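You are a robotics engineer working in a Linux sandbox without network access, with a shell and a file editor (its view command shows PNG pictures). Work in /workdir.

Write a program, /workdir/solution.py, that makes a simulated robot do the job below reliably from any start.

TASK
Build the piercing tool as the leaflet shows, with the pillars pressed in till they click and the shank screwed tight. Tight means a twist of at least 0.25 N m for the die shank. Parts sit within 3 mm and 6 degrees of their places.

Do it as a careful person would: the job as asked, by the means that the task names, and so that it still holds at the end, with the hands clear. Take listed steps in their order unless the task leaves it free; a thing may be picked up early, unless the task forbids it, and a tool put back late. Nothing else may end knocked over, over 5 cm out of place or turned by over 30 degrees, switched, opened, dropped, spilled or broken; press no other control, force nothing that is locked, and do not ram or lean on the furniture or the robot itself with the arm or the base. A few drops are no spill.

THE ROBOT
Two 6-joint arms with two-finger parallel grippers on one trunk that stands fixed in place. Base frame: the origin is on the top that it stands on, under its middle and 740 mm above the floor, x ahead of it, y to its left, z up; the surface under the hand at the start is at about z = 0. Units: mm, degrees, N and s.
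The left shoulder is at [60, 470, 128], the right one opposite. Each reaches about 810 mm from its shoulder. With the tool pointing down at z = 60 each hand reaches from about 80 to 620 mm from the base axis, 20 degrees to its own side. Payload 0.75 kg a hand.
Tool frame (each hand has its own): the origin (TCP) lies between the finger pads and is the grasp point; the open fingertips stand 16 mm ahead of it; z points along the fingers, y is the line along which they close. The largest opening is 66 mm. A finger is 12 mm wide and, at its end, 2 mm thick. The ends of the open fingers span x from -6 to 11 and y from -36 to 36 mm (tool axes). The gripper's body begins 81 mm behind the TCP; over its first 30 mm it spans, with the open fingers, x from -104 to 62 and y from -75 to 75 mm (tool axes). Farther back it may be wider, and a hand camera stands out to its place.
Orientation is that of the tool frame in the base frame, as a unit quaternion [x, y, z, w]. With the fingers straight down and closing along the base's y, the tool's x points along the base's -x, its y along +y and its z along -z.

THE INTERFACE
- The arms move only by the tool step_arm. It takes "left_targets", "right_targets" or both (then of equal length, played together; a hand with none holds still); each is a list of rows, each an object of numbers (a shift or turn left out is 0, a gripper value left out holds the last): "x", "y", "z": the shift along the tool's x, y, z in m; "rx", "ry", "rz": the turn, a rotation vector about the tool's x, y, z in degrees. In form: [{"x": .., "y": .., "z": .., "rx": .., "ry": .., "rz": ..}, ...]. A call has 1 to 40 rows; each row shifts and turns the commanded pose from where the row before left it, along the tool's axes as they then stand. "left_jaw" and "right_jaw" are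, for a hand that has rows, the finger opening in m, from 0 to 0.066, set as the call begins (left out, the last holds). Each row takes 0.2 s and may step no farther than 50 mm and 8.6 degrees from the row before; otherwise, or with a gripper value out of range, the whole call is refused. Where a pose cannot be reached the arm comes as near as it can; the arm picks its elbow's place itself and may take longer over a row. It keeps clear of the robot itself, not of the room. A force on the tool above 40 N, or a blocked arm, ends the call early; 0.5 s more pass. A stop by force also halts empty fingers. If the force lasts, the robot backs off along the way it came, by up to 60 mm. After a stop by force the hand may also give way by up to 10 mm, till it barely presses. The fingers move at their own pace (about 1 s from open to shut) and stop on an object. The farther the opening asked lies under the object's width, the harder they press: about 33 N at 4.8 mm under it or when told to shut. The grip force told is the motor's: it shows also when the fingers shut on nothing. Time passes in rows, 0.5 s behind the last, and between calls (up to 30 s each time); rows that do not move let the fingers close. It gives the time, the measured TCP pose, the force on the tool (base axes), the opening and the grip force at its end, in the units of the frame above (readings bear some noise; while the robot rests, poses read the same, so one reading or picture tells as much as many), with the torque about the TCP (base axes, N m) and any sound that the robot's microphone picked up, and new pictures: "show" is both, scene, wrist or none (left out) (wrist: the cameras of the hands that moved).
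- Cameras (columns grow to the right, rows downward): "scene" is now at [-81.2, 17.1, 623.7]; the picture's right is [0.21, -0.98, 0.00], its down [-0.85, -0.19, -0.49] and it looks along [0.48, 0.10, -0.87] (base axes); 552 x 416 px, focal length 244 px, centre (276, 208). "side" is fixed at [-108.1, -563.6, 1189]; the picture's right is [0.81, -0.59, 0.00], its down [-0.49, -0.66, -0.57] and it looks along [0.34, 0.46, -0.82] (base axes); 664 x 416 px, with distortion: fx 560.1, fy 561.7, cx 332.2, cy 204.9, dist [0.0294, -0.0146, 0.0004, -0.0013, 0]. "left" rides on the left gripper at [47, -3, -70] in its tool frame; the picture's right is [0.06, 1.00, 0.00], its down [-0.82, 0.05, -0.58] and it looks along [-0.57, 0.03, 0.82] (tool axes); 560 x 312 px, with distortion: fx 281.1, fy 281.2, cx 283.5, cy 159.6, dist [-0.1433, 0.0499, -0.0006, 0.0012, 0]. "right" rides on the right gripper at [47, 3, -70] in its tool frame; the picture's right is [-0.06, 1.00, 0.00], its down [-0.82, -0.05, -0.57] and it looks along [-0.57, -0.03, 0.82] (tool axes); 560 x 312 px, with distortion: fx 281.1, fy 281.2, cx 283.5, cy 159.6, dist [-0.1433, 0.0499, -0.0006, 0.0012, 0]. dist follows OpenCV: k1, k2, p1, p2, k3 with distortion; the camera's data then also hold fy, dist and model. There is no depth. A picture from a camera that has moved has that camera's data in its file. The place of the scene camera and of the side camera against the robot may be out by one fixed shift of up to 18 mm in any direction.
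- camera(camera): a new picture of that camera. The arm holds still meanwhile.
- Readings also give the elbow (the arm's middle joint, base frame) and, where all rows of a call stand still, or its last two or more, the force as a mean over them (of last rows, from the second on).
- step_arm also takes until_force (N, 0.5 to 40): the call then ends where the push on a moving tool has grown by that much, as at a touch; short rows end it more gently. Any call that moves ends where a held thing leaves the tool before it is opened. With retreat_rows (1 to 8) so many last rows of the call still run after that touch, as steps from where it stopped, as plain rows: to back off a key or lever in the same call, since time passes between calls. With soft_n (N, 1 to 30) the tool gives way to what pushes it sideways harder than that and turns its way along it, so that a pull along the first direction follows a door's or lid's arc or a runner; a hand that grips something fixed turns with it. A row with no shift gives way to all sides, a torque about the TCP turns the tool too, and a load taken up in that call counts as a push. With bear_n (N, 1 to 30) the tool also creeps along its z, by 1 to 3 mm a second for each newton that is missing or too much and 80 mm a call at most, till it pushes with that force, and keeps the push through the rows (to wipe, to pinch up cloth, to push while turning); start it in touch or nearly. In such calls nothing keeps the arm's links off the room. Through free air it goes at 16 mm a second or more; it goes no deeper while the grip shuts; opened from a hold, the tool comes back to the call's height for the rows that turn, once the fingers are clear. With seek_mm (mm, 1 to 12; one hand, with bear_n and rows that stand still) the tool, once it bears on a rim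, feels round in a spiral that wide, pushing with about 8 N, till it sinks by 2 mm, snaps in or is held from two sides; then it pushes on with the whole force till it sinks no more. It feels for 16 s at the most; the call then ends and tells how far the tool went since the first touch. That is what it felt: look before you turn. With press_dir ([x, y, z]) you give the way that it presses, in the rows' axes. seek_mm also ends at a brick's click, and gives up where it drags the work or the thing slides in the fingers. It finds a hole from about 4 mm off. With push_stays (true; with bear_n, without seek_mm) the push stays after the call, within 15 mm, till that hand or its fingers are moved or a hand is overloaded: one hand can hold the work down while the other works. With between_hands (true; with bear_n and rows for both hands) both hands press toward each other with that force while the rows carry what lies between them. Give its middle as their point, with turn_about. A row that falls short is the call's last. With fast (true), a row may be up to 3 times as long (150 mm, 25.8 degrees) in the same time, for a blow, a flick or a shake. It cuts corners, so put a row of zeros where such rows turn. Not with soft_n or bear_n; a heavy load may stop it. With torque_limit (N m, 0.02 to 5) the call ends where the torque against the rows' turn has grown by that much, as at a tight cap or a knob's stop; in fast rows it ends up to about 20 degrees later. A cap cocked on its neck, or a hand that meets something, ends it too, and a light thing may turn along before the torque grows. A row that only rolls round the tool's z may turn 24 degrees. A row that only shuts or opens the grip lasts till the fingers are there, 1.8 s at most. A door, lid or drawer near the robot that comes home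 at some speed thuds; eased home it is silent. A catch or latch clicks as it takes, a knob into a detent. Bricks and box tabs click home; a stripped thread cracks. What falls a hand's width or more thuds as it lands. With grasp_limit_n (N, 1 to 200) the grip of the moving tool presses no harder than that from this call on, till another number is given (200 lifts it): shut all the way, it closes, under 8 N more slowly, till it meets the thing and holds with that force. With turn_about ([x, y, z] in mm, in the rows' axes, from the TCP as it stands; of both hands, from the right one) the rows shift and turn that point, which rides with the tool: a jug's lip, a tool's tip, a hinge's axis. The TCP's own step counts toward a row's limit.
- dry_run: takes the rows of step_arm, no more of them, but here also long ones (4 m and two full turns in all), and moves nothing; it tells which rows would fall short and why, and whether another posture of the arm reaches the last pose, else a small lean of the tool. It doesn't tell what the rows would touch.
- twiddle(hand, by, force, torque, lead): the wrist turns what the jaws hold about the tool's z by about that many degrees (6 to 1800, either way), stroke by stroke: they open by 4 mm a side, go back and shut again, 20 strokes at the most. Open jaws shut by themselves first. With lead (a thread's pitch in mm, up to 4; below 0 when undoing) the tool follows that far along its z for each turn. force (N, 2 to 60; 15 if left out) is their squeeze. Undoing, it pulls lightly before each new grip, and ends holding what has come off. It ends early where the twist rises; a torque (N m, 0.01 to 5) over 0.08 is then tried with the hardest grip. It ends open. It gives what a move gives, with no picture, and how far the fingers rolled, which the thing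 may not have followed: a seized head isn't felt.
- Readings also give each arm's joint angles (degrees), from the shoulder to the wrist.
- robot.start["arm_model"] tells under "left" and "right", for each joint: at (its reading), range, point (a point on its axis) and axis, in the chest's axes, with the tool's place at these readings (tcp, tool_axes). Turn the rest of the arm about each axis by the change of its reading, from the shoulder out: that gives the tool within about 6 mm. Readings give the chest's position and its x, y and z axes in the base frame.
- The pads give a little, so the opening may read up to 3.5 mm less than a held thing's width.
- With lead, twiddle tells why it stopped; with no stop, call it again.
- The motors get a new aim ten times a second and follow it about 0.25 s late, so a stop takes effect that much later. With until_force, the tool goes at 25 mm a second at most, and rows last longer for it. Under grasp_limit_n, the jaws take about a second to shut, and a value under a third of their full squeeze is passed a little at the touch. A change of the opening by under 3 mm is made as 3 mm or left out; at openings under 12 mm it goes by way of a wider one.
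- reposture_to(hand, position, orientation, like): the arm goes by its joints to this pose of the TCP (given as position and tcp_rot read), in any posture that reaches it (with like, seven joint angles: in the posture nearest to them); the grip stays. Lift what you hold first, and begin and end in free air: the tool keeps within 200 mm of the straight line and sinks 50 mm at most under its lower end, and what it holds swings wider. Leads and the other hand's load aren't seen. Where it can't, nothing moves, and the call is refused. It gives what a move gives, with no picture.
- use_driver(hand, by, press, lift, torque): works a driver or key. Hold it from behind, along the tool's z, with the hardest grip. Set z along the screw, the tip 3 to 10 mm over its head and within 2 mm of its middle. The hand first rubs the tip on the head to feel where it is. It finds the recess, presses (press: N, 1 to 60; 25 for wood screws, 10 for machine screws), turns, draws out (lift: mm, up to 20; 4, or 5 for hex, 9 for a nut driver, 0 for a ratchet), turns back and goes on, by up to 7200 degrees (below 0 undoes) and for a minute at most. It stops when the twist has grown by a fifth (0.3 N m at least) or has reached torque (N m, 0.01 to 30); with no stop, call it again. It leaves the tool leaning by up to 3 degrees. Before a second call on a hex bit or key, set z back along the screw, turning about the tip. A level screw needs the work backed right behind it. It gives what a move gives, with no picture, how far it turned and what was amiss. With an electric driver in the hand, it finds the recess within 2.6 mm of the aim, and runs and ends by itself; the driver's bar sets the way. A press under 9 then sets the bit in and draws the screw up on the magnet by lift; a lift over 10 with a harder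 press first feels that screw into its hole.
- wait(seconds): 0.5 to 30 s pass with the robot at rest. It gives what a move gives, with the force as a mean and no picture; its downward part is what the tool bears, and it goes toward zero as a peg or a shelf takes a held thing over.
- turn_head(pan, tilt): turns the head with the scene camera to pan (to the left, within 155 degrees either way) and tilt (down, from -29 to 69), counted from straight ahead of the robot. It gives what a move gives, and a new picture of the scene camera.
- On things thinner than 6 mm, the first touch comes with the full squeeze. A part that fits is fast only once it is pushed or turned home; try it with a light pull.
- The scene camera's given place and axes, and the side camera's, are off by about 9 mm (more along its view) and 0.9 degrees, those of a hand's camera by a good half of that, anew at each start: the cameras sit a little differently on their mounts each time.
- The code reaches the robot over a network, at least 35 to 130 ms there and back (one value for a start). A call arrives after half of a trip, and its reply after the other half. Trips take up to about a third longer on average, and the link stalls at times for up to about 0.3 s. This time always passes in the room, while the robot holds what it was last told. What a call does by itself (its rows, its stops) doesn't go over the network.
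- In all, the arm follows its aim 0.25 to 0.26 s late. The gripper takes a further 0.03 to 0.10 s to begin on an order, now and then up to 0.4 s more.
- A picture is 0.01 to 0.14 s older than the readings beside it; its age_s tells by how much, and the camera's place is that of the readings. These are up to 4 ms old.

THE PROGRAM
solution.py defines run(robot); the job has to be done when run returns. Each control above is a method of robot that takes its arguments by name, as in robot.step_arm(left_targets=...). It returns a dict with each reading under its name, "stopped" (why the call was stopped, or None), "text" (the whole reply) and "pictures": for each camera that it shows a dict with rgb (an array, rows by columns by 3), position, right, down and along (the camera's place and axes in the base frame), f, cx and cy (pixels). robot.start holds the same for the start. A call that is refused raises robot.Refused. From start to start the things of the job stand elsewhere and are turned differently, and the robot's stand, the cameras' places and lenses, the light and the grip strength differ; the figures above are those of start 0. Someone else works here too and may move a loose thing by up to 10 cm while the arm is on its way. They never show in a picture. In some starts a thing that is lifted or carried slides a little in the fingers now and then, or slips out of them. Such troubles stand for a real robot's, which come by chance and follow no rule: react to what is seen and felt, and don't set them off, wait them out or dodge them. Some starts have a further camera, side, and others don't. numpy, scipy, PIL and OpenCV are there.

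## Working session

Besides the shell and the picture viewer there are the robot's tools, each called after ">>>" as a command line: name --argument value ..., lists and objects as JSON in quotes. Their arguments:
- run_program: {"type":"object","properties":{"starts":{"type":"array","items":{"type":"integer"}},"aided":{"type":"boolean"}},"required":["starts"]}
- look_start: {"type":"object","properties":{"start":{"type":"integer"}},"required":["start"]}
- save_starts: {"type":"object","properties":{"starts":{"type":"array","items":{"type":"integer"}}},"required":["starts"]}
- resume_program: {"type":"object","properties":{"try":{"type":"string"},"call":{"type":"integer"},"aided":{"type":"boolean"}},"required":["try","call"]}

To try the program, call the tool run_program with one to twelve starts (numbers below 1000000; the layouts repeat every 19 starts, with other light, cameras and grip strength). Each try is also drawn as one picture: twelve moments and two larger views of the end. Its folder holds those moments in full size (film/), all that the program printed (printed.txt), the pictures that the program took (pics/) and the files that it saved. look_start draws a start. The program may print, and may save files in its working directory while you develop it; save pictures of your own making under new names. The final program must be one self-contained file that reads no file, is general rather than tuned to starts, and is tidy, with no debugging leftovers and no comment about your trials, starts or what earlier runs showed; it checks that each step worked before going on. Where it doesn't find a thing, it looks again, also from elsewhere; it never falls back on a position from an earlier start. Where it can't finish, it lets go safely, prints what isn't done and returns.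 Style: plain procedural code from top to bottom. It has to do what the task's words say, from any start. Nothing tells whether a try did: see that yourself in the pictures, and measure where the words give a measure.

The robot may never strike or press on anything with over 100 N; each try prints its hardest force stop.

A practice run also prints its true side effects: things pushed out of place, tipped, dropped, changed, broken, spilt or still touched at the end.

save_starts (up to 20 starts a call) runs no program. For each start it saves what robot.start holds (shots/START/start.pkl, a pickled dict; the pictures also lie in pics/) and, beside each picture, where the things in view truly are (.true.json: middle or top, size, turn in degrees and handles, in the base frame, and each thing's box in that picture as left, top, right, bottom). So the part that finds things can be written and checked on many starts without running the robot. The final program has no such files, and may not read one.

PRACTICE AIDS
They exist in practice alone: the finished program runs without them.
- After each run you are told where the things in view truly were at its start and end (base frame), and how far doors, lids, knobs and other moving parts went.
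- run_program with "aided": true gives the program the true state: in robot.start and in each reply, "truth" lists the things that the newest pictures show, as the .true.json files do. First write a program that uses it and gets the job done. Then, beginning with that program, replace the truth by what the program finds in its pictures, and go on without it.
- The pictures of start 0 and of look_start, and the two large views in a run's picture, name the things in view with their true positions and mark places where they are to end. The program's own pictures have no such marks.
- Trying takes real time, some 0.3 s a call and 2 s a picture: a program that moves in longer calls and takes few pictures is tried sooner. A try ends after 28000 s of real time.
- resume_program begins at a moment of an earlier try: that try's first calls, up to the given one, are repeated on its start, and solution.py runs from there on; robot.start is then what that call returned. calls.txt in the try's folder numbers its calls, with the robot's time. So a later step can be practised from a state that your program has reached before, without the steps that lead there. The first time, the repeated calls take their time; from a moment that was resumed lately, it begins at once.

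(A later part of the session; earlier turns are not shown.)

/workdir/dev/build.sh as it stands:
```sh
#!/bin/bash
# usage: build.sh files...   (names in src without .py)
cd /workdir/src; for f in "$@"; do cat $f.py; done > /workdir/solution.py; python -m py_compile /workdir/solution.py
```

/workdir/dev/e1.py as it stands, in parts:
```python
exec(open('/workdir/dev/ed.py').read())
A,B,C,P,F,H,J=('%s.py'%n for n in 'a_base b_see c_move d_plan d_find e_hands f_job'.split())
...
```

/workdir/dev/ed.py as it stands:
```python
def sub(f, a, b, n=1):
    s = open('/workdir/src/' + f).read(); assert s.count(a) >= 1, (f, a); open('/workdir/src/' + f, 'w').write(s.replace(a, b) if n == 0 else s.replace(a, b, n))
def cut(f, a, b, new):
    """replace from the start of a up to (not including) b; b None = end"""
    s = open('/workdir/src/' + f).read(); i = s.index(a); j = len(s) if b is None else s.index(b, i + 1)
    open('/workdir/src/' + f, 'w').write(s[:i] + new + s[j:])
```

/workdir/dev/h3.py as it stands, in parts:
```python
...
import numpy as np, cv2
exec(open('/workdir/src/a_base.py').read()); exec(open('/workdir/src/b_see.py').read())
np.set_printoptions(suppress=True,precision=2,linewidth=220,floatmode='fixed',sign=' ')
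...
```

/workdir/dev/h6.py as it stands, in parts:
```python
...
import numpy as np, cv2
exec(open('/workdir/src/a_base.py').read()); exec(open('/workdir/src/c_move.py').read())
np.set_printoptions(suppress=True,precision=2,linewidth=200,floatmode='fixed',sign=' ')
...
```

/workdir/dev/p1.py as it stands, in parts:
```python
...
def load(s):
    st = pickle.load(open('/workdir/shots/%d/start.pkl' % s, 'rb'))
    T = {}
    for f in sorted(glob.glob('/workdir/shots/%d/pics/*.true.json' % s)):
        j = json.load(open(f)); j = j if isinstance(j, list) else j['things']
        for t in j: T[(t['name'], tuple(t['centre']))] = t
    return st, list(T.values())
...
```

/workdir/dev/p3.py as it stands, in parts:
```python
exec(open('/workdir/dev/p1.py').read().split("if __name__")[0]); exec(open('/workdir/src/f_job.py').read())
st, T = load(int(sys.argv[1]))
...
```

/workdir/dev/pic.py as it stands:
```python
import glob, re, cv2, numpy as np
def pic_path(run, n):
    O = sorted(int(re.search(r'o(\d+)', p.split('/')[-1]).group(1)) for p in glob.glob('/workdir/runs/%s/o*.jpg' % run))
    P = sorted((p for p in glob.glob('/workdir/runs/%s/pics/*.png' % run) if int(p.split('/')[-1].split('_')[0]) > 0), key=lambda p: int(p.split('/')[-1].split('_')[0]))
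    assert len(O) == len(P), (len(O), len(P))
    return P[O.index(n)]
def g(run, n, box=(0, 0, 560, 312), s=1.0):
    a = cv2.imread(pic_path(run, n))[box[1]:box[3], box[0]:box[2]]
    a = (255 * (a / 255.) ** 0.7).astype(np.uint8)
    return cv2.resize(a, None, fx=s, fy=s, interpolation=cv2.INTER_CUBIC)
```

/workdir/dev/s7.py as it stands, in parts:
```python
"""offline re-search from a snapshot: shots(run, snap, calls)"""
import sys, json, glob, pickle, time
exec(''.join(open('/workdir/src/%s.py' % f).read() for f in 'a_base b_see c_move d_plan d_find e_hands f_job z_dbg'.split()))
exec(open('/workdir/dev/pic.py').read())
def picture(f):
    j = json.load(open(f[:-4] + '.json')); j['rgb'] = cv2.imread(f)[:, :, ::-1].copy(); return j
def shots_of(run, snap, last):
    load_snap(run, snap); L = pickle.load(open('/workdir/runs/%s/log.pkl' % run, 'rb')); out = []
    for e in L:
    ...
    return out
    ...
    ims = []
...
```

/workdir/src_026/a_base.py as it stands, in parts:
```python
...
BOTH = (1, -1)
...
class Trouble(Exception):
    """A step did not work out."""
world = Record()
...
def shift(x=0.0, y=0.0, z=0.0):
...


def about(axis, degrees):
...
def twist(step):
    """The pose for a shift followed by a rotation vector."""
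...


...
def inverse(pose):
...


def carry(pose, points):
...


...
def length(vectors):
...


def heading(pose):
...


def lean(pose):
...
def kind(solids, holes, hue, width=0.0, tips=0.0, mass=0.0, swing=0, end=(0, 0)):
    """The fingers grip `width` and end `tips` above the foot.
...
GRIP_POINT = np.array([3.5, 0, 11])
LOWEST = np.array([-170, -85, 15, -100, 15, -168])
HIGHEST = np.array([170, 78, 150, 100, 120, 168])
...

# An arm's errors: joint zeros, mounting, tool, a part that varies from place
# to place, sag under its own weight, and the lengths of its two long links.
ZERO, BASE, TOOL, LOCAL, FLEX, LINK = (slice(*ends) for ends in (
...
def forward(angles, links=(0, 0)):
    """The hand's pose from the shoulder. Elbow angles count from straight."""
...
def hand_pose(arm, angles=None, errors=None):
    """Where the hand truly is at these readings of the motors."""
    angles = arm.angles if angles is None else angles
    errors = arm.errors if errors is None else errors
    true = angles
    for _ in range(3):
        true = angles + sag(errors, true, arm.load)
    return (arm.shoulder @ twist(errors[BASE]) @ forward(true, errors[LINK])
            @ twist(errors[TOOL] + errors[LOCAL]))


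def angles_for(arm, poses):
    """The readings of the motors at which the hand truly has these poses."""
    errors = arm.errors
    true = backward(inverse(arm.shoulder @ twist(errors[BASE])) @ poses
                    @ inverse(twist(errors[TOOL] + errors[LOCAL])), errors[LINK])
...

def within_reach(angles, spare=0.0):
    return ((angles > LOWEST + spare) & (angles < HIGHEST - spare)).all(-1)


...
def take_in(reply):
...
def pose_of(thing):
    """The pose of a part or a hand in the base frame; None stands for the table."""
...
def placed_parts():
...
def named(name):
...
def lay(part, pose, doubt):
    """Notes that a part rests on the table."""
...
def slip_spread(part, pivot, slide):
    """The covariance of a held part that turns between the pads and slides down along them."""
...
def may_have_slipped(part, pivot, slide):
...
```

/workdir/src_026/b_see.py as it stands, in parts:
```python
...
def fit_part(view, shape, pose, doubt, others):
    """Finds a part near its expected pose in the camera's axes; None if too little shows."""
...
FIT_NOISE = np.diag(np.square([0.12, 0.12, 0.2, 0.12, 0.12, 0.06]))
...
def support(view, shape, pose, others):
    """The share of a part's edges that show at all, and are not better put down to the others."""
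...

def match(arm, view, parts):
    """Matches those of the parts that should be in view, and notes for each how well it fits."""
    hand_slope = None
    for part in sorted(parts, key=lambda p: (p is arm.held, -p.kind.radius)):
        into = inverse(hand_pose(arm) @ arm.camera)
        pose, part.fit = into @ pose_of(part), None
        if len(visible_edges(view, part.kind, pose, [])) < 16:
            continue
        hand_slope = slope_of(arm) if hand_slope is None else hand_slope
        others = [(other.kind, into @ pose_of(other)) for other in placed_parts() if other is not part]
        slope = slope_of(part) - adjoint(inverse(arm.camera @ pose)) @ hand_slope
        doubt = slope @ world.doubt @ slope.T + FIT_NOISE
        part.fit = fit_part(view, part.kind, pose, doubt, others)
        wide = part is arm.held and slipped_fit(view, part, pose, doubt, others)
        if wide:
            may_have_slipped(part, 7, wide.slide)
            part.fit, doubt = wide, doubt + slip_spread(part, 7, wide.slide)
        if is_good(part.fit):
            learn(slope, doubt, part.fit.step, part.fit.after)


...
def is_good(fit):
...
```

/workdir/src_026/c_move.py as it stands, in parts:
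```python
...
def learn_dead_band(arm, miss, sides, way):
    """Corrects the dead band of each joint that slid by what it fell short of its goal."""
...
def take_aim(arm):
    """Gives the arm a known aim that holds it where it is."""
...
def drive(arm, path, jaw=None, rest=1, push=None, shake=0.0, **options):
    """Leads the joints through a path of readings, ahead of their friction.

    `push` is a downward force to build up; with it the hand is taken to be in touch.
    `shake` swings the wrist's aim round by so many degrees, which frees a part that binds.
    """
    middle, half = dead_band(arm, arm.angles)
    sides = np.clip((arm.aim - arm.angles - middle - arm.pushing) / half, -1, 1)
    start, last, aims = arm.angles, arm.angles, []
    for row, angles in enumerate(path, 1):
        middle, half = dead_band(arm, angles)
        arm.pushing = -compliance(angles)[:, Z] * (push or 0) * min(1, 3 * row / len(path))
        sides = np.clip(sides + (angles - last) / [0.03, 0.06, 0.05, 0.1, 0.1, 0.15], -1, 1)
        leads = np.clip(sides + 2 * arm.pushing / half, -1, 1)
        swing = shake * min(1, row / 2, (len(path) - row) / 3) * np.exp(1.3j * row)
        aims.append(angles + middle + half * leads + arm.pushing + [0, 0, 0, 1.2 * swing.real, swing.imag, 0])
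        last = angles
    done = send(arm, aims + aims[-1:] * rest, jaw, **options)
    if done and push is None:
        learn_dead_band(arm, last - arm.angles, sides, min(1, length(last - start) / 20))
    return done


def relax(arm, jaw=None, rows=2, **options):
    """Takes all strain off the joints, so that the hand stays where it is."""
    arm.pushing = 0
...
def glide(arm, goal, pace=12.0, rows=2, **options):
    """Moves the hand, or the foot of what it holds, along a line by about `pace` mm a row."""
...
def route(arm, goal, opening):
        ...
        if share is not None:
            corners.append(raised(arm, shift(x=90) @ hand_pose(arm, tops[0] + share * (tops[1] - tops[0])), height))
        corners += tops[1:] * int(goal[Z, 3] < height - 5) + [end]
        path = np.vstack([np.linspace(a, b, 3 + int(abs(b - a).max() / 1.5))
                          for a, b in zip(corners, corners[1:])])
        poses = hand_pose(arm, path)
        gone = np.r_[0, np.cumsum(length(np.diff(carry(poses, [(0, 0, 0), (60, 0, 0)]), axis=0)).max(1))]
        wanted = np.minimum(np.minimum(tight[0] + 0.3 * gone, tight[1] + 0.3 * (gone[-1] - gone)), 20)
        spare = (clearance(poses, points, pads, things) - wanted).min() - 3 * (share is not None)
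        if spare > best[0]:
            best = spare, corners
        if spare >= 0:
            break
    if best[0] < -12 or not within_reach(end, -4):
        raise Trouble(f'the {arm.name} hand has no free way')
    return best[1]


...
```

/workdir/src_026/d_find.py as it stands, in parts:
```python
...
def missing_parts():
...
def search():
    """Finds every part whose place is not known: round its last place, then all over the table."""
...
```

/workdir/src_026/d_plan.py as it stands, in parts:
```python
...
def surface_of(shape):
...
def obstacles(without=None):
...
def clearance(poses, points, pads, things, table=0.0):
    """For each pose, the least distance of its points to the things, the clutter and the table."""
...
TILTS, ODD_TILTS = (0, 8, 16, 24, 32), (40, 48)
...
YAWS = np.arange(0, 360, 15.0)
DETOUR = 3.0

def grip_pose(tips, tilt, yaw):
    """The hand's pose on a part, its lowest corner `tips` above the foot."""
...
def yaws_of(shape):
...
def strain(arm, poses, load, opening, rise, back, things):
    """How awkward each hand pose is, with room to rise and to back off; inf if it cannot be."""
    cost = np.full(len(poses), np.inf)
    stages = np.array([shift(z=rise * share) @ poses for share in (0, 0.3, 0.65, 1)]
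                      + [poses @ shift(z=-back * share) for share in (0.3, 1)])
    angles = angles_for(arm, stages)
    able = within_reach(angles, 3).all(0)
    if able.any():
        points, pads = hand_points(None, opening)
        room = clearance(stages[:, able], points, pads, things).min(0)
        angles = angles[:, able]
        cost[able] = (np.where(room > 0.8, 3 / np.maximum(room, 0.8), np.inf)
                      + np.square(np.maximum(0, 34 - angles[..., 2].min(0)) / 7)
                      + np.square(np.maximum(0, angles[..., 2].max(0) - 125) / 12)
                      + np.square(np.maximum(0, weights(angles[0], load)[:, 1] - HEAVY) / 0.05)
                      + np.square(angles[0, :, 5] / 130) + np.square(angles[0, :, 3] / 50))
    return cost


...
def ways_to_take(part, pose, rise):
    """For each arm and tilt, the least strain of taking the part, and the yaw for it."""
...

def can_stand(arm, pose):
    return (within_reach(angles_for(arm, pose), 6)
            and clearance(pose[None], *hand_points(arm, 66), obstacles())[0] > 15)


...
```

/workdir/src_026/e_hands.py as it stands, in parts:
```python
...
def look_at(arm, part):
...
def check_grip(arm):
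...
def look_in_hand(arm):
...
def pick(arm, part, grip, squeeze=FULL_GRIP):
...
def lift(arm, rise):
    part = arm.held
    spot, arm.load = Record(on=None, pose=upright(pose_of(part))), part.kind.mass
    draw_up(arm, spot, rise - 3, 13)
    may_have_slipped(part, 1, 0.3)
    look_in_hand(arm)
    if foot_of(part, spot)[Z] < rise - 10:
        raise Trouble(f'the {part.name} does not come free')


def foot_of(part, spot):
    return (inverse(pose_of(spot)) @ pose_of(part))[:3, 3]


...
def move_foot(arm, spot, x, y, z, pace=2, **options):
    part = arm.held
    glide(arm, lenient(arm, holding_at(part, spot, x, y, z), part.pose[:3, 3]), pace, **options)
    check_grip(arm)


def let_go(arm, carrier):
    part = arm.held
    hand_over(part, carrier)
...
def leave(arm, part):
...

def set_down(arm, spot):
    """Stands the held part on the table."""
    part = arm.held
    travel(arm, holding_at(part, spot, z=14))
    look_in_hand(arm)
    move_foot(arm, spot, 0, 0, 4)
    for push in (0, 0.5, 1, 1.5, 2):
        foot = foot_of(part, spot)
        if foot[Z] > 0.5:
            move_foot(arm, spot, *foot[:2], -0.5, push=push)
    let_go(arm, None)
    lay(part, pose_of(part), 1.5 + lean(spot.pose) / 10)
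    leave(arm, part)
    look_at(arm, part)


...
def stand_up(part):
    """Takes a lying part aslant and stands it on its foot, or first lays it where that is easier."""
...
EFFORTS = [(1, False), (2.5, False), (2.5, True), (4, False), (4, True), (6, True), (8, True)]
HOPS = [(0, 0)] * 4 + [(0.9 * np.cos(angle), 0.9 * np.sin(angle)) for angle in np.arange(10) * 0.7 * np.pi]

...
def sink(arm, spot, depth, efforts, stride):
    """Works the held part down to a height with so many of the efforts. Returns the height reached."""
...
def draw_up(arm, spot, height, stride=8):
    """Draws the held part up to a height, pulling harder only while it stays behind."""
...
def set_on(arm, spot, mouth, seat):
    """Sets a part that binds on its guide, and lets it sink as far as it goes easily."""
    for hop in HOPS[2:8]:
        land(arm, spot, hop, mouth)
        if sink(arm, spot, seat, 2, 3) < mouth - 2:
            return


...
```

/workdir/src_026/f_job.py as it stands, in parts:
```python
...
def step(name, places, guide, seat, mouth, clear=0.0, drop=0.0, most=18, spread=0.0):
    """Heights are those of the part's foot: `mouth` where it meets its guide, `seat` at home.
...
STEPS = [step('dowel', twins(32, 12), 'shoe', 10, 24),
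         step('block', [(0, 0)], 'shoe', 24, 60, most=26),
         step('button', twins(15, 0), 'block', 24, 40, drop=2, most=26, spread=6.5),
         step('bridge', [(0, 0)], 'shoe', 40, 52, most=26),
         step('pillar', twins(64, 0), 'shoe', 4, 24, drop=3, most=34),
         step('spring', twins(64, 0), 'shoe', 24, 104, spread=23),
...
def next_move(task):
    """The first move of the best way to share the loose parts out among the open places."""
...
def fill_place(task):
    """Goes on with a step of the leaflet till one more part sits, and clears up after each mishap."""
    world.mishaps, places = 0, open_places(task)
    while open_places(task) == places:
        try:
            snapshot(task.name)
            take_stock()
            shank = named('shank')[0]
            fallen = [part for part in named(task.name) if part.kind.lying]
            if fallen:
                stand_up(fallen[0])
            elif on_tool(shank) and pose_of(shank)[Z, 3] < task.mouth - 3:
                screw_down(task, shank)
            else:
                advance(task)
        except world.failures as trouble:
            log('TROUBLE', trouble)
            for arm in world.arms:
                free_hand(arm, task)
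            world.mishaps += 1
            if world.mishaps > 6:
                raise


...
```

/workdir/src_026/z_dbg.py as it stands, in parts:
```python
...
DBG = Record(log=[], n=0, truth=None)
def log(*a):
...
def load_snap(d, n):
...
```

```bash
cd /workdir && cat > dev/e2.py <<'EOF'
exec(open('/workdir/dev/ed.py').read())
# 1 long slide
sub('b_see.py', '''def match(arm, view, parts):''', '''def notice_slide(arm, view):
    """Finds out whether the held part has slid a long way down between the fingers."""
    part, into = arm.held, inverse(hand_pose(arm) @ arm.camera)
    others = [(other.kind, into @ pose_of(other)) for other in placed_parts() if other is not part]
    doubt = world.doubt[np.ix_(part.slot, part.slot)] + FIT_NOISE
    room = part.kind.height - carry(inverse(part.pose), [GRIP_POINT])[0, Z]
    options = [(0.0, 0.0)]
    for start, spread in [(0, 0)] + [(start, slip_spread(part, 7, 3)) for start in np.arange(0, room + 4, 7)]:
        pose = into @ pose_of(part) @ shift(z=-start)
        fit = fit_part(view, part.kind, pose, doubt + spread, others)
        if fit is not None:
            score, slide = fit.share + support(view, part.kind, pose @ twist(fit.step), others), start - fit.step[Z]
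            options.append((score - 0.2, slide) if slide > 6 and is_good(fit) else (score * (slide <= 6), 0.0))
    slide = max(options)[1]
    if slide:
        log('SLID', part.name, slide, sorted(options)[::-1][:4])
        part.pose = part.pose @ shift(z=-slide)
        may_have_slipped(part, 7, 3)


def match(arm, view, parts):''')
sub('b_see.py', '''        into = inverse(hand_pose(arm) @ arm.camera)
        pose, part.fit''', '''        if part is arm.held and not part.kind.lying:
            notice_slide(arm, view)
        into = inverse(hand_pose(arm) @ arm.camera)
        pose, part.fit''')
# 2 lift
cut('e_hands.py', '''    draw_up(arm, spot, rise - 3, 13)''', '''def foot_of''', '''    for _ in range(3):
        draw_up(arm, spot, rise - 3, 13)
        may_have_slipped(part, 1, 0.3)
        look_in_hand(arm)
        if foot_of(part, spot)[Z] > rise - 10:
            return
    raise Trouble(f'the {part.name} does not come free')


''')
# 3 move_foot
sub('e_hands.py', '''part.pose[:3, 3]), pace, **options)
    check_grip(arm)
''', '''part.pose[:3, 3]), pace, **options)
    check_grip(arm)
    if 'push' not in options and foot_of(part, spot)[Z] > z + 7:
        may_have_slipped(part, 4, 10)
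        raise Trouble(f'the {part.name} meets something too soon')
''')
# 4 drive
sub('c_move.py', '''    if done and push is None:
        learn_dead_band(arm, last - arm.angles, sides, min(1, length(last - start) / 20))
''', '''    if done and push is None:
        hindered = length((forward(last) - forward(arm.angles))[:3, 3]) > 8 and hand_pose(arm)[Z, 3] < 180
        if not hindered:
            learn_dead_band(arm, last - arm.angles, sides, min(1, length(last - start) / 20))
        elif arm.held is None:
            take_aim(arm)
''')
# 5 guard
sub('a_base.py', '''def within_reach(angles, spare=0.0):
    return ((angles > LOWEST + spare) & (angles < HIGHEST - spare)).all(-1)
''', '''def guard_room(angles):
    """How far the palm is from where the robot would hold it back."""
    palm = carry(forward(angles), [(0, 30, -55), (0, -30, -55)])
    return np.min([length(palm - centre).min(-1) - radius for centre, radius in GUARDS], 0)


def within_reach(angles, spare=0.0):
    return ((angles > LOWEST + spare) & (angles < HIGHEST - spare)).all(-1) & (guard_room(angles) > spare + 3)
''')
sub('a_base.py', '''
# An arm's errors''', '''# Balls round the arm's base and the head's post, as seen from a shoulder, that a palm may not enter.
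GUARDS = [((0, 0, -86), 165), ((-63, 470, -128), 122), ((-63, -470, -128), 122)]

# An arm's errors''')
sub('c_move.py', '''        spare = (clearance(poses, points, pads, things) - wanted).min() - 3 * (share is not None)
''', '''        room = np.minimum(clearance(poses, points, pads, things), guard_room(path) + 5)
        spare = (room - wanted).min() - 3 * (share is not None)
''')
# 6 set_on
sub('e_hands.py', "if sink(arm, spot, seat, 2, 3) < mouth - 2:", "if sink(arm, spot, seat, 2, 3) < mouth - 4:")
# 7 hops
sub('e_hands.py', "HOPS = [(0, 0)] * 4 + [(0.9 * np.cos(angle), 0.9 * np.sin(angle)) for angle in np.arange(10) * 0.7 * np.pi]",
 "HOPS = [(0, 0)] * 4 + [(0.7 + 0.09 * n) * np.array([np.cos(2.4 * n), np.sin(2.4 * n)]) for n in range(12)]")
EOF
python dev/e2.py && dev/build.sh a_base b_see c_move d_plan d_find e_hands f_job z_dbg t1 && cat dev/s22.py | head -40; ls runs | tail -30; grep -n "plate" runs/026_start1*/log.txt | grep -c .
```

```text
exec(open('/workdir/dev/s7.py').read())
import re
world.room=None
D=pickle.load(open('/workdir/runs/027_start0/dry.pkl','rb'))
S=shift(60,470,128)
B=[];FREE=[]
for qs,t,post in D:
    P=S@forward(qs)
    m=re.search(r"\(row (\d+): the arm would meet the robot's body; short by ([\d.]+) mm and ([\d.]+)",t)
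    if 'every row' in t: FREE.append((P[-1],post,qs[-1]))
    elif m and int(m[1])>8:
        k=int(m[1]); d=P[k][:3,3]-P[k-1][:3,3]; B.append((shift(*(-d/length(d)*float(m[2])))@P[k],post,qs[k],float(m[3])))
    else: print(t[-200:])
pts,pads=hand_points(None,66)
if __name__=='__main__':
  for post,th in ((0,[(ARM_FOOT,shift(60,470))]),(1,[(HEAD_POST,shift(-5,0))])):
    b=np.array([p for p,q,_,_ in B if q==post]); f=np.array([p for p,q,_ in FREE if q==post])
    print(post,len(b),len(f))
    if len(b): cb=clearance(b,pts,pads,th,-100); print(np.sort(cb).round(0))
    cf=clearance(f,pts,pads,th,-100); print('free',np.sort(cf).round(0)[:30])
023_start117
023_start118
024_start102
024_start96
025_start107
025_start108
025_start109
025_start110
025_start111
025_start112
025_start113
025_start114
025_start115
025_start116
025_start117
025_start118
026_start119
026_start120
026_start121
026_start122
026_start123
026_start124
026_start125
026_start126
026_start127
026_start128
026_start129
026_start130
027_start0
sol020.py
1126
```

```bash
cd /workdir && cat > dev/s28.py <<'EOF'
exec(open('/workdir/dev/s7.py').read())
import os, re; os.chdir('/tmp')
def log(*a): pass
def at(run, n):
    load_snap(run, n); L = pickle.load(open('/workdir/runs/%s/log.pkl' % run, 'rb'))
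    world.failures=(Trouble,); take_in([e for e in L if e['n'] == n][0]['r']); return L
T = {t.name: t for t in STEPS}
if __name__ == '__main__':
  for run in sys.argv[1:]:
    out=[]; seen=set()
    for n in sorted(int(re.search(r'snap(\d+)', p).group(1)) for p in glob.glob('/workdir/runs/%s/snap*.pkl' % run)):
        if n < 20: continue
        at(run, n); world.mishaps = 0
        if DBG.tag == 'screw' or missing_parts(): continue
        try:
            m = next_move(T[DBG.tag]); out.append('%s:%.0f%s' % (DBG.tag[:3], m.total, 'r' if m.spot.on is None else ''))
        except Trouble as e: out.append('%s@%d:INF' % (DBG.tag, n))
    print(run, ' '.join(out), flush=True)
EOF
nproc; ls runs | grep -E '^02[56]_' | xargs -P 4 -n 1 python dev/s28.py 2>&1 | sort
```

```text
2
025_start107 dow:1 blo:3 but:2 but:4 bri:2 pil:1 pil:4 spr:1 spr:2 bus:1 bus:1 pla:3 pla:2 pun:2 pun:5r sha:2
025_start108 dow:4 blo:3 but:2 but:5r but:2 bri:2 pil:1 pil:4r pil:1 spr:1 spr:4r bus:1 bus:1 pla:4 pun:3 pun:4 sha:3
025_start109 dow:1 blo:6r blo:2 blo:2 but:2 but:3 bri:6r bri:2 pil:1 pil:0 spr:1 spr:2 bus:1 bus:1 pla:6r pla:2 pun:1 pun:1 sha:4
025_start110 dow:1 blo:2 but:2 but:3 bri:2 pil:1 pil:2 spr:1 spr:2 bus:1 bus:2 pla:2 pun:1 pun:5 sha:2
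025_start111 dow:2 blo:2 but:2 but:3 bri:2 pil:1 pil:4r spr:1 spr:1 spr:2 bus:1 bus:3 pla:2 pun:2 pun:5r pun:1 sha:2
025_start112 dow:3 blo:2 blo:3 but:2 but:2 bri:2 pil:1 pil:4r pil:1 spr:1 spr:1 spr:1 bus:1 bus:4r bus:1 pla:2 pun:2 pun:4 sha:2
025_start113 dow:2 blo:2 but:5r but:2 but:5r but:2 bridge@216:INF pil:1 pil:4 spr:1 spr:2 bus:1 bus:2 pla:6r pla:6r plate@559:INF pla:0 pun:3 pun:4 sha:2
025_start114 dow:2 blo:2 but:2 but:5r but:2 bri:2 bri:2 pil:1 pil:3 spr:1 spr:1 bus:2 bus:2 pla:6r pun:2 pun:2 pun:2 pun:2 pun:2 sha:5
025_start115 dow:0 dow:1 blo:3 blo:3 but:2 but:3 bri:2 pil:1 pil:2 spr:1 spr:4 bus:1 bus:3 pla:3 pun:1 pun:5 sha:4 shank@966:INF
025_start116 dow:1 blo:2 but:3 but:4 bri:2 pil:1 pil:4 spr:1 spr:1 bus:1 bus:1 pla:2 pun:1 pun:4r sha:2
025_start117 dow:1 blo:2 but:2 but:3 bri:4 pil:1 pil:2 spr:1 spr:1 bus:1 bus:2 pla:2 pla:2 plate@510:INF plate@512:INF plate@514:INF
025_start118 dow:3 blo:2 but:2 but:2 bri:2 pil:1 pil:4r pil:0 spr:1 spr:1 bus:1 bus:3 bus:1 pla:2 pun:1 pun:1 sha:2
026_start119 dow:1 blo:3 but:2 but:3 but:3 bri:3 pil:1 pil:2 pillar@531:INF pillar@533:INF pillar@535:INF
026_start120 dow:0 dow:3r dow:0 blo:2 but:2 but:2 bri:2 pil:3r pil:0 pil:0 pil:3r pil:2 pil:4r pil:0 pil:0 pillar@575:INF pil:0 pillar@648:INF pillar@653:INF pil:2 spr:1 spr:1 bus:1 bus:4r bus:1 pla:5 pun:1 pun:5 sha:2
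026_start121 dow:3 blo:2 but:5r but:2 but:5r but:2 bri:2 pil:1 pil:3r pil:0 spr:1 spr:2 bus:1 bus:2 pla:2 pun:3 pun:4 sha:4
026_start122 dow:3 blo:2 but:2 but:2 bri:5 pil:2 pil:4r pil:0 spr:1 spr:1 bus:1 bus:2 pla:5 pun:2 pun:4 sha:2
026_start123 dow:1 block@110:INF block@144:INF block@151:INF block@158:INF block@165:INF block@172:INF
026_start124 dow:4 block@110:INF block@117:INF but:2 but:2 bri:2 pil:1 pil:4r pil:1 spr:1 spr:2 bus:1 bus:1 pla:2 pun:3 pun:3 sha:2
026_start125 dow:3 blo:2 but:2 but:6r bri:2 pil:1 pil:2 spr:1 spr:1 bus:2 bus:4r bus:4r bus:1 pla:2 pla:1 pun:1 pun:3 sha:2
026_start126 dow:1 blo:3 but:2 but:3 but:3 bri:2 pil:1 pil:4 spr:1 spr:1 bus:1 bus:1 pla:3 pun:2 pun:5r pun:1 sha:2
026_start127 dow:4 blo:3 blo:3 but:2 but:5r but:2 bri:2 pil:1 pil:4r pil:1 spr:1 spr:4r spr:1 bus:1 bus:1 pla:4 pun:3 pun:4 sha:2
026_start128 dow:1 blo:6r blo:2 but:2 but:3 bri:6r bridge@250:INF bri:2 pil:1 pil:0 spr:1 spr:2 bus:1 bus:1 pla:6r pla:2 pun:1 pun:1 sha:4
026_start129 dow:1 blo:2 but:2 but:3 bri:2 pil:1 pil:2 spr:1 spr:2 bus:1 bus:2 pla:2 pla:1 pun:1 pun:2 sha:2
026_start130 dow:2 blo:2 but:2 but:3 bri:2 pil:1 pil:4r pil:0 spr:1 spr:2 bus:1 bus:3 pla:2 pun:2 pun:5r pun:1 sha:2
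```

```bash
cd /workdir && cat > dev/s29.py <<'EOF'
exec(open('/workdir/dev/s28.py').read().split("if __name__")[0])
_G = list(GUARDS)
for run, n in (('025_start113',216),('025_start113',559),('026_start124',110),('026_start128',250),('025_start115',966),('025_start117',510),('026_start123',110),('026_start119',531),('026_start120',575),('026_start120',648)):
    for g in (_G, [((0,0,-1e4),1)]):
        GUARDS[:] = g
        for mis in (0,1):
            L = at(run, n); world.mishaps = mis; task = T[DBG.tag]
            P = [(pose_of(p)[:3,3].round(), heading(pose_of(p)).round(), p.kind.lying) for p in named(task.name) if p.place is None]
            try:
                m = next_move(task); GUARDS[:] = _G
                r = '%s tilt %.0f cost %.1f room %.1f' % (m.arm.name, 180-lean(m.grip), m.total, guard_room(angles_for(m.arm, pose_of(m.part) @ m.grip)))
            except Trouble as e: r = 'INF'
            print(run, n, task.name, P, 'guard' if g is _G else 'free', mis, r)
    GUARDS[:] = _G
    nxt = [e for e in L if n < e['n'] < n + 25 and 'q' in e]
    print('    actual min room', min([(round(float(guard_room(e['q'])),1), round(float(guard_room(e['aim'])),1), e['n']) for e in nxt] or [0]))
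EOF
python dev/s29.py
```

```text
025_start113 216 bridge [(array([177., 361.,  -0.]), np.float64(87.0), False)] guard 0 INF
025_start113 216 bridge [(array([177., 361.,  -0.]), np.float64(87.0), False)] guard 1 left tilt 40 cost 9.1 room 8.3
025_start113 216 bridge [(array([177., 361.,  -0.]), np.float64(87.0), False)] free 0 left tilt 16 cost 5.1 room -8.5
025_start113 216 bridge [(array([177., 361.,  -0.]), np.float64(87.0), False)] free 1 left tilt 40 cost 9.1 room 8.3
    actual min room (-7.1, -8.0, 224)
025_start113 559 plate [(array([111., -40.,  -0.]), np.float64(90.0), False)] guard 0 INF
025_start113 559 plate [(array([111., -40.,  -0.]), np.float64(90.0), False)] guard 1 INF
025_start113 559 plate [(array([111., -40.,  -0.]), np.float64(90.0), False)] free 0 left tilt 0 cost 1.7 room 4.9
025_start113 559 plate [(array([111., -40.,  -0.]), np.float64(90.0), False)] free 1 INF
    actual min room (4.3, 7.3, 566)
026_start124 110 block [(array([123.,   6.,  -0.]), np.float64(99.0), False)] guard 0 INF
026_start124 110 block [(array([123.,   6.,  -0.]), np.float64(99.0), False)] guard 1 INF
026_start124 110 block [(array([123.,   6.,  -0.]), np.float64(99.0), False)] free 0 left tilt 0 cost 2.2 room 3.9
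026_start124 110 block [(array([123.,   6.,  -0.]), np.float64(99.0), False)] free 1 INF
    actual min room (20.9, 24.8, 114)
026_start128 250 bridge [(array([69., 99., -0.]), np.float64(135.0), False)] guard 0 INF
026_start128 250 bridge [(array([69., 99., -0.]), np.float64(135.0), False)] guard 1 INF
026_start128 250 bridge [(array([69., 99., -0.]), np.float64(135.0), False)] free 0 right tilt 0 cost 2.0 room -3.6
026_start128 250 bridge [(array([69., 99., -0.]), np.float64(135.0), False)] free 1 INF
    actual min room (-6.0, -1.5, 258)
025_start115 966 shank [(array([ 635., -531.,    0.]), np.float64(-16.0), True)] guard 0 INF
025_start115 966 shank [(array([ 635., -531.,    0.]), np.float64(-16.0), True)] guard 1 INF
025_start115 966 shank [(array([ 635., -531.,    0.]), np.float64(-16.0), True)] free 0 INF
025_start115 966 shank [(array([ 635., -531.,    0.]), np.float64(-16.0), True)] free 1 INF
    actual min room (207.5, 208.6, 967)
025_start117 510 plate [(array([49., 76., -0.]), np.float64(136.0), False)] guard 0 INF
025_start117 510 plate [(array([49., 76., -0.]), np.float64(136.0), False)] guard 1 INF
025_start117 510 plate [(array([49., 76., -0.]), np.float64(136.0), False)] free 0 INF
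025_start117 510 plate [(array([49., 76., -0.]), np.float64(136.0), False)] free 1 left tilt 48 cost 9.4 room -18.9
    actual min room (135.4, 140.3, 512)
026_start123 110 block [(array([193., 397.,   0.]), np.float64(38.0), False)] guard 0 INF
026_start123 110 block [(array([193., 397.,   0.]), np.float64(38.0), False)] guard 1 INF
026_start123 110 block [(array([193., 397.,   0.]), np.float64(38.0), False)] free 0 left tilt 32 cost 9.0 room -15.3
026_start123 110 block [(array([193., 397.,   0.]), np.float64(38.0), False)] free 1 INF
    actual min room (-9.2, -17.0, 119)
026_start119 531 pillar [(array([329.,  45.,  24.]), np.float64(-137.0), True)] guard 0 INF
026_start119 531 pillar [(array([329.,  45.,  24.]), np.float64(-137.0), True)] guard 1 INF
026_start119 531 pillar [(array([329.,  45.,  24.]), np.float64(-137.0), True)] free 0 INF
026_start119 531 pillar [(array([329.,  45.,  24.]), np.float64(-137.0), True)] free 1 INF
    actual min room (206.8, 209.4, 536)
026_start120 575 pillar [(array([170.,  38.,   0.]), np.float64(-45.0), True)] guard 0 INF
026_start120 575 pillar [(array([170.,  38.,   0.]), np.float64(-45.0), True)] guard 1 INF
026_start120 575 pillar [(array([170.,  38.,   0.]), np.float64(-45.0), True)] free 0 INF
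026_start120 575 pillar [(array([170.,  38.,   0.]), np.float64(-45.0), True)] free 1 INF
    actual min room (68.4, 69.7, 596)
026_start120 648 pillar [(array([212., -40.,  -0.]), np.float64(-89.0), True)] guard 0 INF
026_start120 648 pillar [(array([212., -40.,  -0.]), np.float64(-89.0), True)] guard 1 INF
026_start120 648 pillar [(array([212., -40.,  -0.]), np.float64(-89.0), True)] free 0 INF
026_start120 648 pillar [(array([212., -40.,  -0.]), np.float64(-89.0), True)] free 1 INF
    actual min room (65.4, 64.9, 664)
```

```bash
cd /workdir && cat > dev/s30.py <<'EOF'
exec(open('/workdir/dev/s7.py').read())
for f in sorted(glob.glob('/workdir/runs/02[2-6]_*/log.pkl')):
    L = pickle.load(open(f,'rb')); out=[]
    for e in L:
        if 'q' in e and 'aim' in e:
            rg, ra, rq = (float(guard_room(e[k])) for k in ('goal','aim','q'))
            rp = float(guard_room(e['path']).min())
            if min(rg,ra,rp) < 4:
                miss = (forward(e['q'])-forward(e['goal']))[:3,3]
                P=forward(e['q'])[:3,3]
                out.append('   %d %s path %.1f goal %.1f aim %.1f q %.1f miss %s %s %s' % (e['n'], 'base' if length(P[:2])<250 else 'post', rp, rg, ra, rq, miss.round(1), e['push'], [ (k,v) for k,v in e['r'].items() if 'reach' in k or (k=='stopped' and v)]))
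    if out: print(f.split('/')[-2]); print('\n'.join(out[:14]))
EOF
python dev/s30.py | cut -c1-200
```

```text
023_start113
   573 base path -10.6 goal -10.6 aim -0.8 q -5.9 miss [-0.7  0.6  8. ] None []
   575 base path -4.3 goal 19.6 aim 26.9 q 20.3 miss [-1.4  0.2  0.8] None []
   577 base path -10.6 goal -10.6 aim -1.6 q -6.0 miss [-0.9 -1.2  5.2] None []
   579 base path -4.9 goal 18.6 aim 25.6 q 18.9 miss [ 0.  -1.4 -0.6] None []
   581 base path -10.6 goal -10.6 aim -0.9 q -5.0 miss [-2.  -0.1  8.3] None []
   583 base path -3.7 goal 20.2 aim 27.1 q 20.7 miss [-0.2  0.1  0.7] None []
   585 base path -10.6 goal -10.6 aim -1.7 q -5.7 miss [-1.2 -0.6  6.5] None []
   587 base path -4.5 goal 19.3 aim 26.0 q 19.2 miss [ 0.8 -0.3 -0. ] None []
   589 base path -10.6 goal -10.6 aim -2.3 q -6.2 miss [-0.  -0.8  5.3] None []
   591 base path -4.8 goal 18.4 aim 25.2 q 19.3 miss [-0.4 -0.6  0.6] None []
025_start113
   222 base path -4.9 goal -4.9 aim -5.3 q -4.9 miss [-1.  -0.3  0.9] None []
   224 base path -7.4 goal -7.4 aim -8.0 q -7.1 miss [-0.6 -0.7 -0. ] None []
   226 base path -7.1 goal -4.0 aim 4.7 q -2.9 miss [1.8 0.1 2. ] -1 []
   229 post path -1.2 goal 247.9 aim 251.0 q 245.3 miss [-1.8 -1.  -3.1] None []
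   553 post path 2.8 goal 2.8 aim 14.2 q 3.8 miss [ 1.3 -0.1 -0.3] None []
   554 post path 0.9 goal 0.9 aim 8.8 q 1.2 miss [ 0.  -0.6  0.2] 0 []
   556 post path 3.1 goal 29.9 aim 46.2 q 32.8 miss [ 0.9 -0.5  3.5] None []
026_start123
   114 base path -1.9 goal -1.9 aim -2.4 q -1.5 miss [ 0.4  0.9 -1.2] None []
   117 base path -13.5 goal -13.5 aim -6.2 q -8.4 miss [3.8 3.7 8.5] None []
   119 base path -16.2 goal -16.2 aim -17.0 q -9.2 miss [ 5.9  5.7 13.1] None []
   120 base path -16.2 goal -16.2 aim -18.7 q -8.0 miss [ 6.3  5.5 15.7] None []
   121 base path -16.1 goal -16.1 aim -19.9 q -7.2 miss [ 5.7  4.8 17.6] None []
   122 base path -15.9 goal -15.9 aim -21.1 q -6.2 miss [ 5.3  5.  19.9] None []
   123 base path -15.9 goal -15.9 aim -22.5 q -5.0 miss [ 4.6  4.5 23.6] None []
   136 base path 14.0 goal 14.0 aim 2.9 q 33.5 miss [12.8 -3.5 16.3] None []
   140 base path -1.7 goal -1.7 aim -17.4 q 3.2 miss [-1.8  3.2 14.7] None []
   144 base path -1.0 goal 27.5 aim 14.9 q 26.0 miss [-0.4 -3.  -3.2] None []
   145 base path 18.3 goal 18.3 aim 1.1 q 17.0 miss [-1.1 -1.5 -1.5] None []
   147 base path -1.8 goal -1.8 aim -18.6 q -3.8 miss [-2.3  0.4  0.5] None []
   151 base path -5.1 goal 19.9 aim 9.3 q 18.9 miss [-0.5 -2.  -3. ] None []
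   152 base path 18.1 goal 18.1 aim 2.3 q 17.1 miss [-0.8 -1.3 -2.5] None []
026_start125
   171 post path -4.7 goal -4.7 aim -2.9 q -4.8 miss [ 0.4  0.2 -0.6] None []
   173 post path -9.8 goal -9.8 aim -7.9 q -9.6 miss [ 0.4 -0.3 -0.2] None []
   175 post path -8.8 goal 0.5 aim 19.7 q 0.8 miss [-1.1 -1.8  1.1] -1 []
026_start128
   244 post path 3.7 goal 3.7 aim 4.4 q 1.5 miss [-2.7 -0.2 -1.6] None []
   246 post path -2.5 goal -2.5 aim 0.1 q -3.5 miss [-0.6 -0.6 -0.5] None []
   247 post path -6.0 goal -6.0 aim -3.0 q -5.6 miss [ 0.1 -0.2  0.9] 0 []
   249 post path -3.6 goal 12.1 aim 22.1 q 12.5 miss [-0.1 -0.4  0.8] None []
   256 post path -0.6 goal -0.6 aim 3.9 q 0.9 miss [1.  0.7 0.7] None []
   258 post path -3.6 goal -3.6 aim -1.5 q -6.0 miss [ 0.5 -1.8 -2.7] None []
   259 post path -5.4 goal -3.5 aim 3.5 q -3.3 miss [-0.2 -0.7  1. ] None []
   261 post path -2.6 goal 5.0 aim 30.8 q 4.5 miss [ 0.  -0.2 -0.6] -1 []
```

```bash
cd /workdir && cat > dev/e3.py <<'EOF'
exec(open('/workdir/dev/ed.py').read())
sub('a_base.py', "GUARDS = [((0, 0, -86), 165), ((-63, 470, -128), 122), ((-63, -470, -128), 122)]", "GUARDS = [((0, 0, -86), 157), ((-63, 470, -128), 113), ((-63, -470, -128), 113)]")
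sub('a_base.py', "(guard_room(angles) > spare + 3)", "(guard_room(angles) > spare)")
sub('c_move.py', "guard_room(path) + 5", "guard_room(path) + 8")
sub('d_plan.py', '''                      + np.square(angles[0, :, 5] / 130)''', '''                      + np.square(np.maximum(0, 16 - guard_room(angles[0])) / 6)
                      + np.square(angles[0, :, 5] / 130)''')
EOF
python dev/e3.py; cat > dev/s29.py <<'EOF'
exec(open('/workdir/dev/s28.py').read().split("if __name__")[0])
for run, n in (('025_start113',216),('025_start113',559),('026_start124',110),('026_start128',250),('025_start117',510),('026_start123',110)):
        for mis in (0,1):
            L = at(run, n); world.mishaps = mis; task = T[DBG.tag]
            P = [(pose_of(p)[:3,3].round(), heading(pose_of(p)).round(), p.kind.lying) for p in named(task.name) if p.place is None]
            try:
                m = next_move(task)
                r = '%s tilt %.0f cost %.1f room %.1f' % (m.arm.name, 180-lean(m.grip), m.total, guard_room(angles_for(m.arm, pose_of(m.part) @ m.grip)))
            except Trouble as e: r = 'INF'
            print(run, n, task.name, P, mis, r)
EOF
python dev/s29.py; ls runs/026_start123/ | head -30; ls runs/026_start123/film
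```

```text
025_start113 216 bridge [(array([177., 361.,  -0.]), np.float64(87.0), False)] 0 left tilt 32 cost 6.7 room 11.0
025_start113 216 bridge [(array([177., 361.,  -0.]), np.float64(87.0), False)] 1 left tilt 32 cost 7.8 room 11.0
025_start113 559 plate [(array([111., -40.,  -0.]), np.float64(90.0), False)] 0 left tilt 0 cost 1.9 room 13.9
025_start113 559 plate [(array([111., -40.,  -0.]), np.float64(90.0), False)] 1 left tilt 0 cost 3.3 room 13.9
026_start124 110 block [(array([123.,   6.,  -0.]), np.float64(99.0), False)] 0 left tilt 0 cost 2.5 room 12.9
026_start124 110 block [(array([123.,   6.,  -0.]), np.float64(99.0), False)] 1 left tilt 0 cost 3.5 room 12.9
026_start128 250 bridge [(array([69., 99., -0.]), np.float64(135.0), False)] 0 right tilt 0 cost 5.2 room 5.4
026_start128 250 bridge [(array([69., 99., -0.]), np.float64(135.0), False)] 1 right tilt 0 cost 5.9 room 5.4
025_start117 510 plate [(array([49., 76., -0.]), np.float64(136.0), False)] 0 INF
025_start117 510 plate [(array([49., 76., -0.]), np.float64(136.0), False)] 1 INF
026_start123 110 block [(array([193., 397.,   0.]), np.float64(38.0), False)] 0 INF
026_start123 110 block [(array([193., 397.,   0.]), np.float64(38.0), False)] 1 INF
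calls.txt
film
film.png
log.pkl
log.txt
o0006.jpg
o0008.jpg
o0010.jpg
o0012.jpg
o0014.jpg
o0016.jpg
o0018.jpg
o0020.jpg
o0023.jpg
o0025.jpg
o0027.jpg
o0029.jpg
o0031.jpg
o0033.jpg
o0035.jpg
o0037.jpg
o0039.jpg
o0041.jpg
o0043.jpg
o0049.jpg
o0051.jpg
o0053.jpg
o0058.jpg
o0063.jpg
o0065.jpg
00_0s.png
01_22s.png
02_43s.png
03_74s.png
04_120s.png
05_143s.png
06_175s.png
07_207s.png
08_247s.png
09_311s.png
10_369s.png
11_422s.png
```

View /workdir/runs/026_start123/film.png

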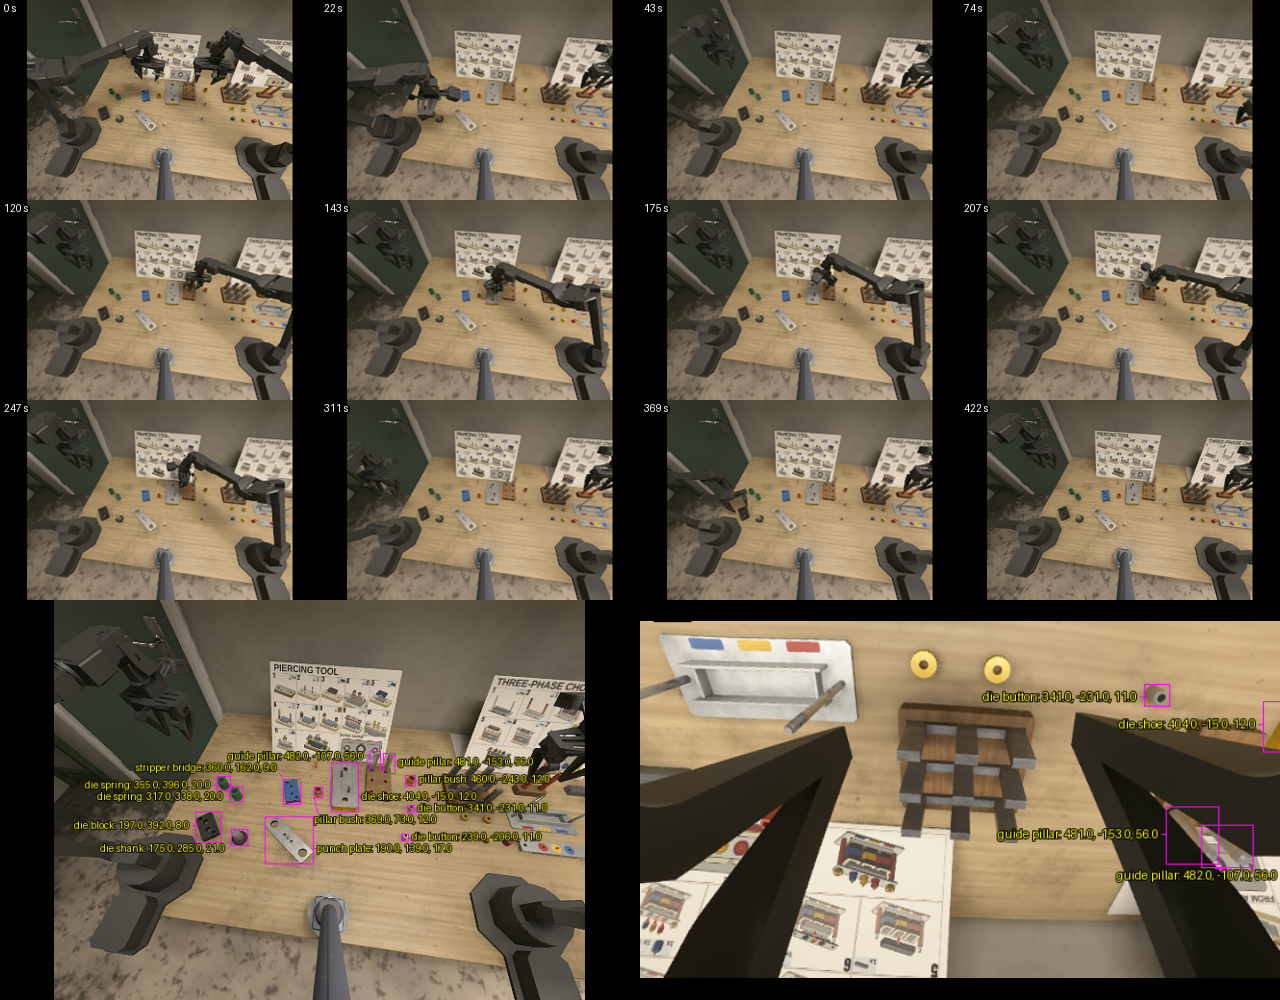

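```bash
cd /workdir && cat > dev/e4.py <<'EOF'
exec(open('/workdir/dev/ed.py').read())
sub('d_plan.py', '''def can_stand(arm, pose):''', '''def ease_of_taking(part, pose):
    return min(way[0] for way in ways_to_take(part, pose, 15).values())


def plan_drag(part):
    """The arm, the grip by one end and the goal with which a flat part is best slid into the open."""
    shape, things = part.kind, obstacles(part)
    ways = np.array([way * about(Z, yaw)[:2, X] for way in (30, 60) for yaw in YAWS[::2]])
    paths = np.array([shift(*share * ways.T) @ pose_of(part) for share in (0, 0.3, 0.65, 1)])
    room = clearance(paths, surface_of(shape), 0, things, table=-40)
    later = np.array([ease_of_taking(part, pose) for pose in paths[-1]])
    later[room.min(0) < np.minimum(room[0], 6) - 1] = np.inf
    options = []
    for arm in world.arms:
        for tilt in TILTS + ODD_TILTS:
            for end in BOTH:
                for grip in shift(x=end * (shape.patch[X] - 12)) @ grip_pose(shape.tips, tilt, yaws_of(shape)):
                    costs = np.max([strain(arm, poses @ grip, 0, 64, 0, 25, things) for poses in paths], 0)
                    costs += later + (tilt / 24) ** 2
                    options.append((costs.min(), arm, grip, paths[-1, costs.argmin()]))
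    best = min(options, key=lambda option: option[0])
    if best[0] == np.inf:
        raise Trouble(f'no hand can get at the {part.name}')
    return best[1:]


def can_stand(arm, pose):''')
sub('e_hands.py', '''def set_down(arm, spot):''', '''def leave_on_table(arm, doubt):
    part = arm.held
    let_go(arm, None)
    lay(part, pose_of(part), doubt)
    leave(arm, part)
    look_at(arm, part)


def drag(part):
    """Slides a flat part along the table to where a hand can take it by its middle."""
    arm, grip, goal = plan_drag(part)
    log('==== drag', part.name, arm.name, 180 - lean(grip), goal[:2, 3] - pose_of(part)[:2, 3])
    pick(arm, part, grip)
    glide(arm, shift(*(goal - pose_of(part))[:2, 3]) @ hand_pose(arm), 6, push=0)
    leave_on_table(arm, 3)


def set_down(arm, spot):''')
sub('e_hands.py', '''    let_go(arm, None)
    lay(part, pose_of(part), 1.5 + lean(spot.pose) / 10)
    leave(arm, part)
    look_at(arm, part)
''', '''    leave_on_table(arm, 1.5 + lean(spot.pose) / 10)
''')
sub('f_job.py', '''            if fallen:
                stand_up(fallen[0])
''', '''            flat = [part for part in named(task.name) if part.on is None and not part.kind.round]
            if fallen:
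                stand_up(fallen[0])
            elif flat and ease_of_taking(flat[0], pose_of(flat[0])) > 9 + world.mishaps:
                drag(flat[0])
''')
EOF
python dev/e4.py; cat > dev/s29.py <<'EOF'
exec(open('/workdir/dev/s28.py').read().split("if __name__")[0])
for run, n in (('025_start113',216),('025_start113',559),('026_start124',110),('026_start128',250),('025_start117',510),('026_start123',110)):
        for mis in (0,):
            L = at(run, n); world.mishaps = mis; task = T[DBG.tag]; p = named(task.name)[0]; t=time.time()
            try:
                arm, grip, goal = plan_drag(p)
                r = '%s tilt %.0f x %.0f way %s room %.1f later %.1f' % (arm.name, 180-lean(grip), grip[0,3], (goal-pose_of(p))[:2,3].round(), guard_room(angles_for(arm, pose_of(p) @ grip)), ease_of_taking(p, goal))
            except Trouble as e: r = 'INF'
            print(run, n, task.name, '%.1f' % ease_of_taking(p, pose_of(p)), r, '%.1fs' % (time.time()-t))
EOF
python dev/s29.py
```

```text
025_start113 216 bridge 3.4 left tilt 0 x -34 way [ 30. -52.] room 16.6 later 1.5 1.5s
025_start113 559 plate 1.6 right tilt 0 x -68 way [-30. -52.] room 39.6 later 1.5 2.7s
026_start124 110 block 1.3 left tilt 0 x -34 way [15. 26.] room 19.3 later 1.0 3.2s
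026_start128 250 bridge 3.7 left tilt 8 x 28 way [30. 52.] room 15.0 later 1.1 4.9s
025_start117 510 plate inf left tilt 8 x 69 way [60.  0.] room 17.8 later 1.6 2.7s
026_start123 110 block inf left tilt 32 x 33 way [60.  0.] room 12.7 later 2.0 1.2s
```

```bash
cd /workdir && cat > dev/e5.py <<'EOF'
exec(open('/workdir/dev/ed.py').read())
sub('d_plan.py', "DETOUR = 3.0", "DETOUR, AWKWARD = 3.0, 9.0")
sub('d_plan.py', "def ease_of_taking(", "def strain_of_taking(")
sub('d_plan.py', "ease_of_taking(", "strain_of_taking(")
sub('f_job.py', "ease_of_taking(flat[0], pose_of(flat[0])) > 9 + world.mishaps", "strain_of_taking(flat[0], pose_of(flat[0])) > AWKWARD + world.mishaps")
sub('d_plan.py', "later[room.min(0) < np.minimum(room[0], 6) - 1] = np.inf", "later[(later > AWKWARD - 1) | (room.min(0) < np.minimum(room[0], 6) - 1)] = np.inf")
EOF
python dev/e5.py; sed -i 's/ease_of_taking/strain_of_taking/g' dev/s29.py; python dev/s29.py; dev/build.sh a_base b_see c_move d_plan d_find e_hands f_job z_dbg t1; cp -r src src_028
```

```text
025_start113 216 bridge 3.4 left tilt 0 x -34 way [ 30. -52.] room 16.6 later 1.5 1.4s
025_start113 559 plate 1.6 right tilt 0 x -68 way [-30. -52.] room 39.6 later 1.5 2.3s
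026_start124 110 block 1.3 left tilt 0 x -34 way [15. 26.] room 19.3 later 1.0 2.0s
026_start128 250 bridge 3.7 left tilt 8 x 28 way [30. 52.] room 15.0 later 1.1 3.5s
025_start117 510 plate inf left tilt 8 x 69 way [60.  0.] room 17.8 later 1.6 2.8s
026_start123 110 block inf left tilt 32 x 33 way [60.  0.] room 12.7 later 2.0 1.2s
```

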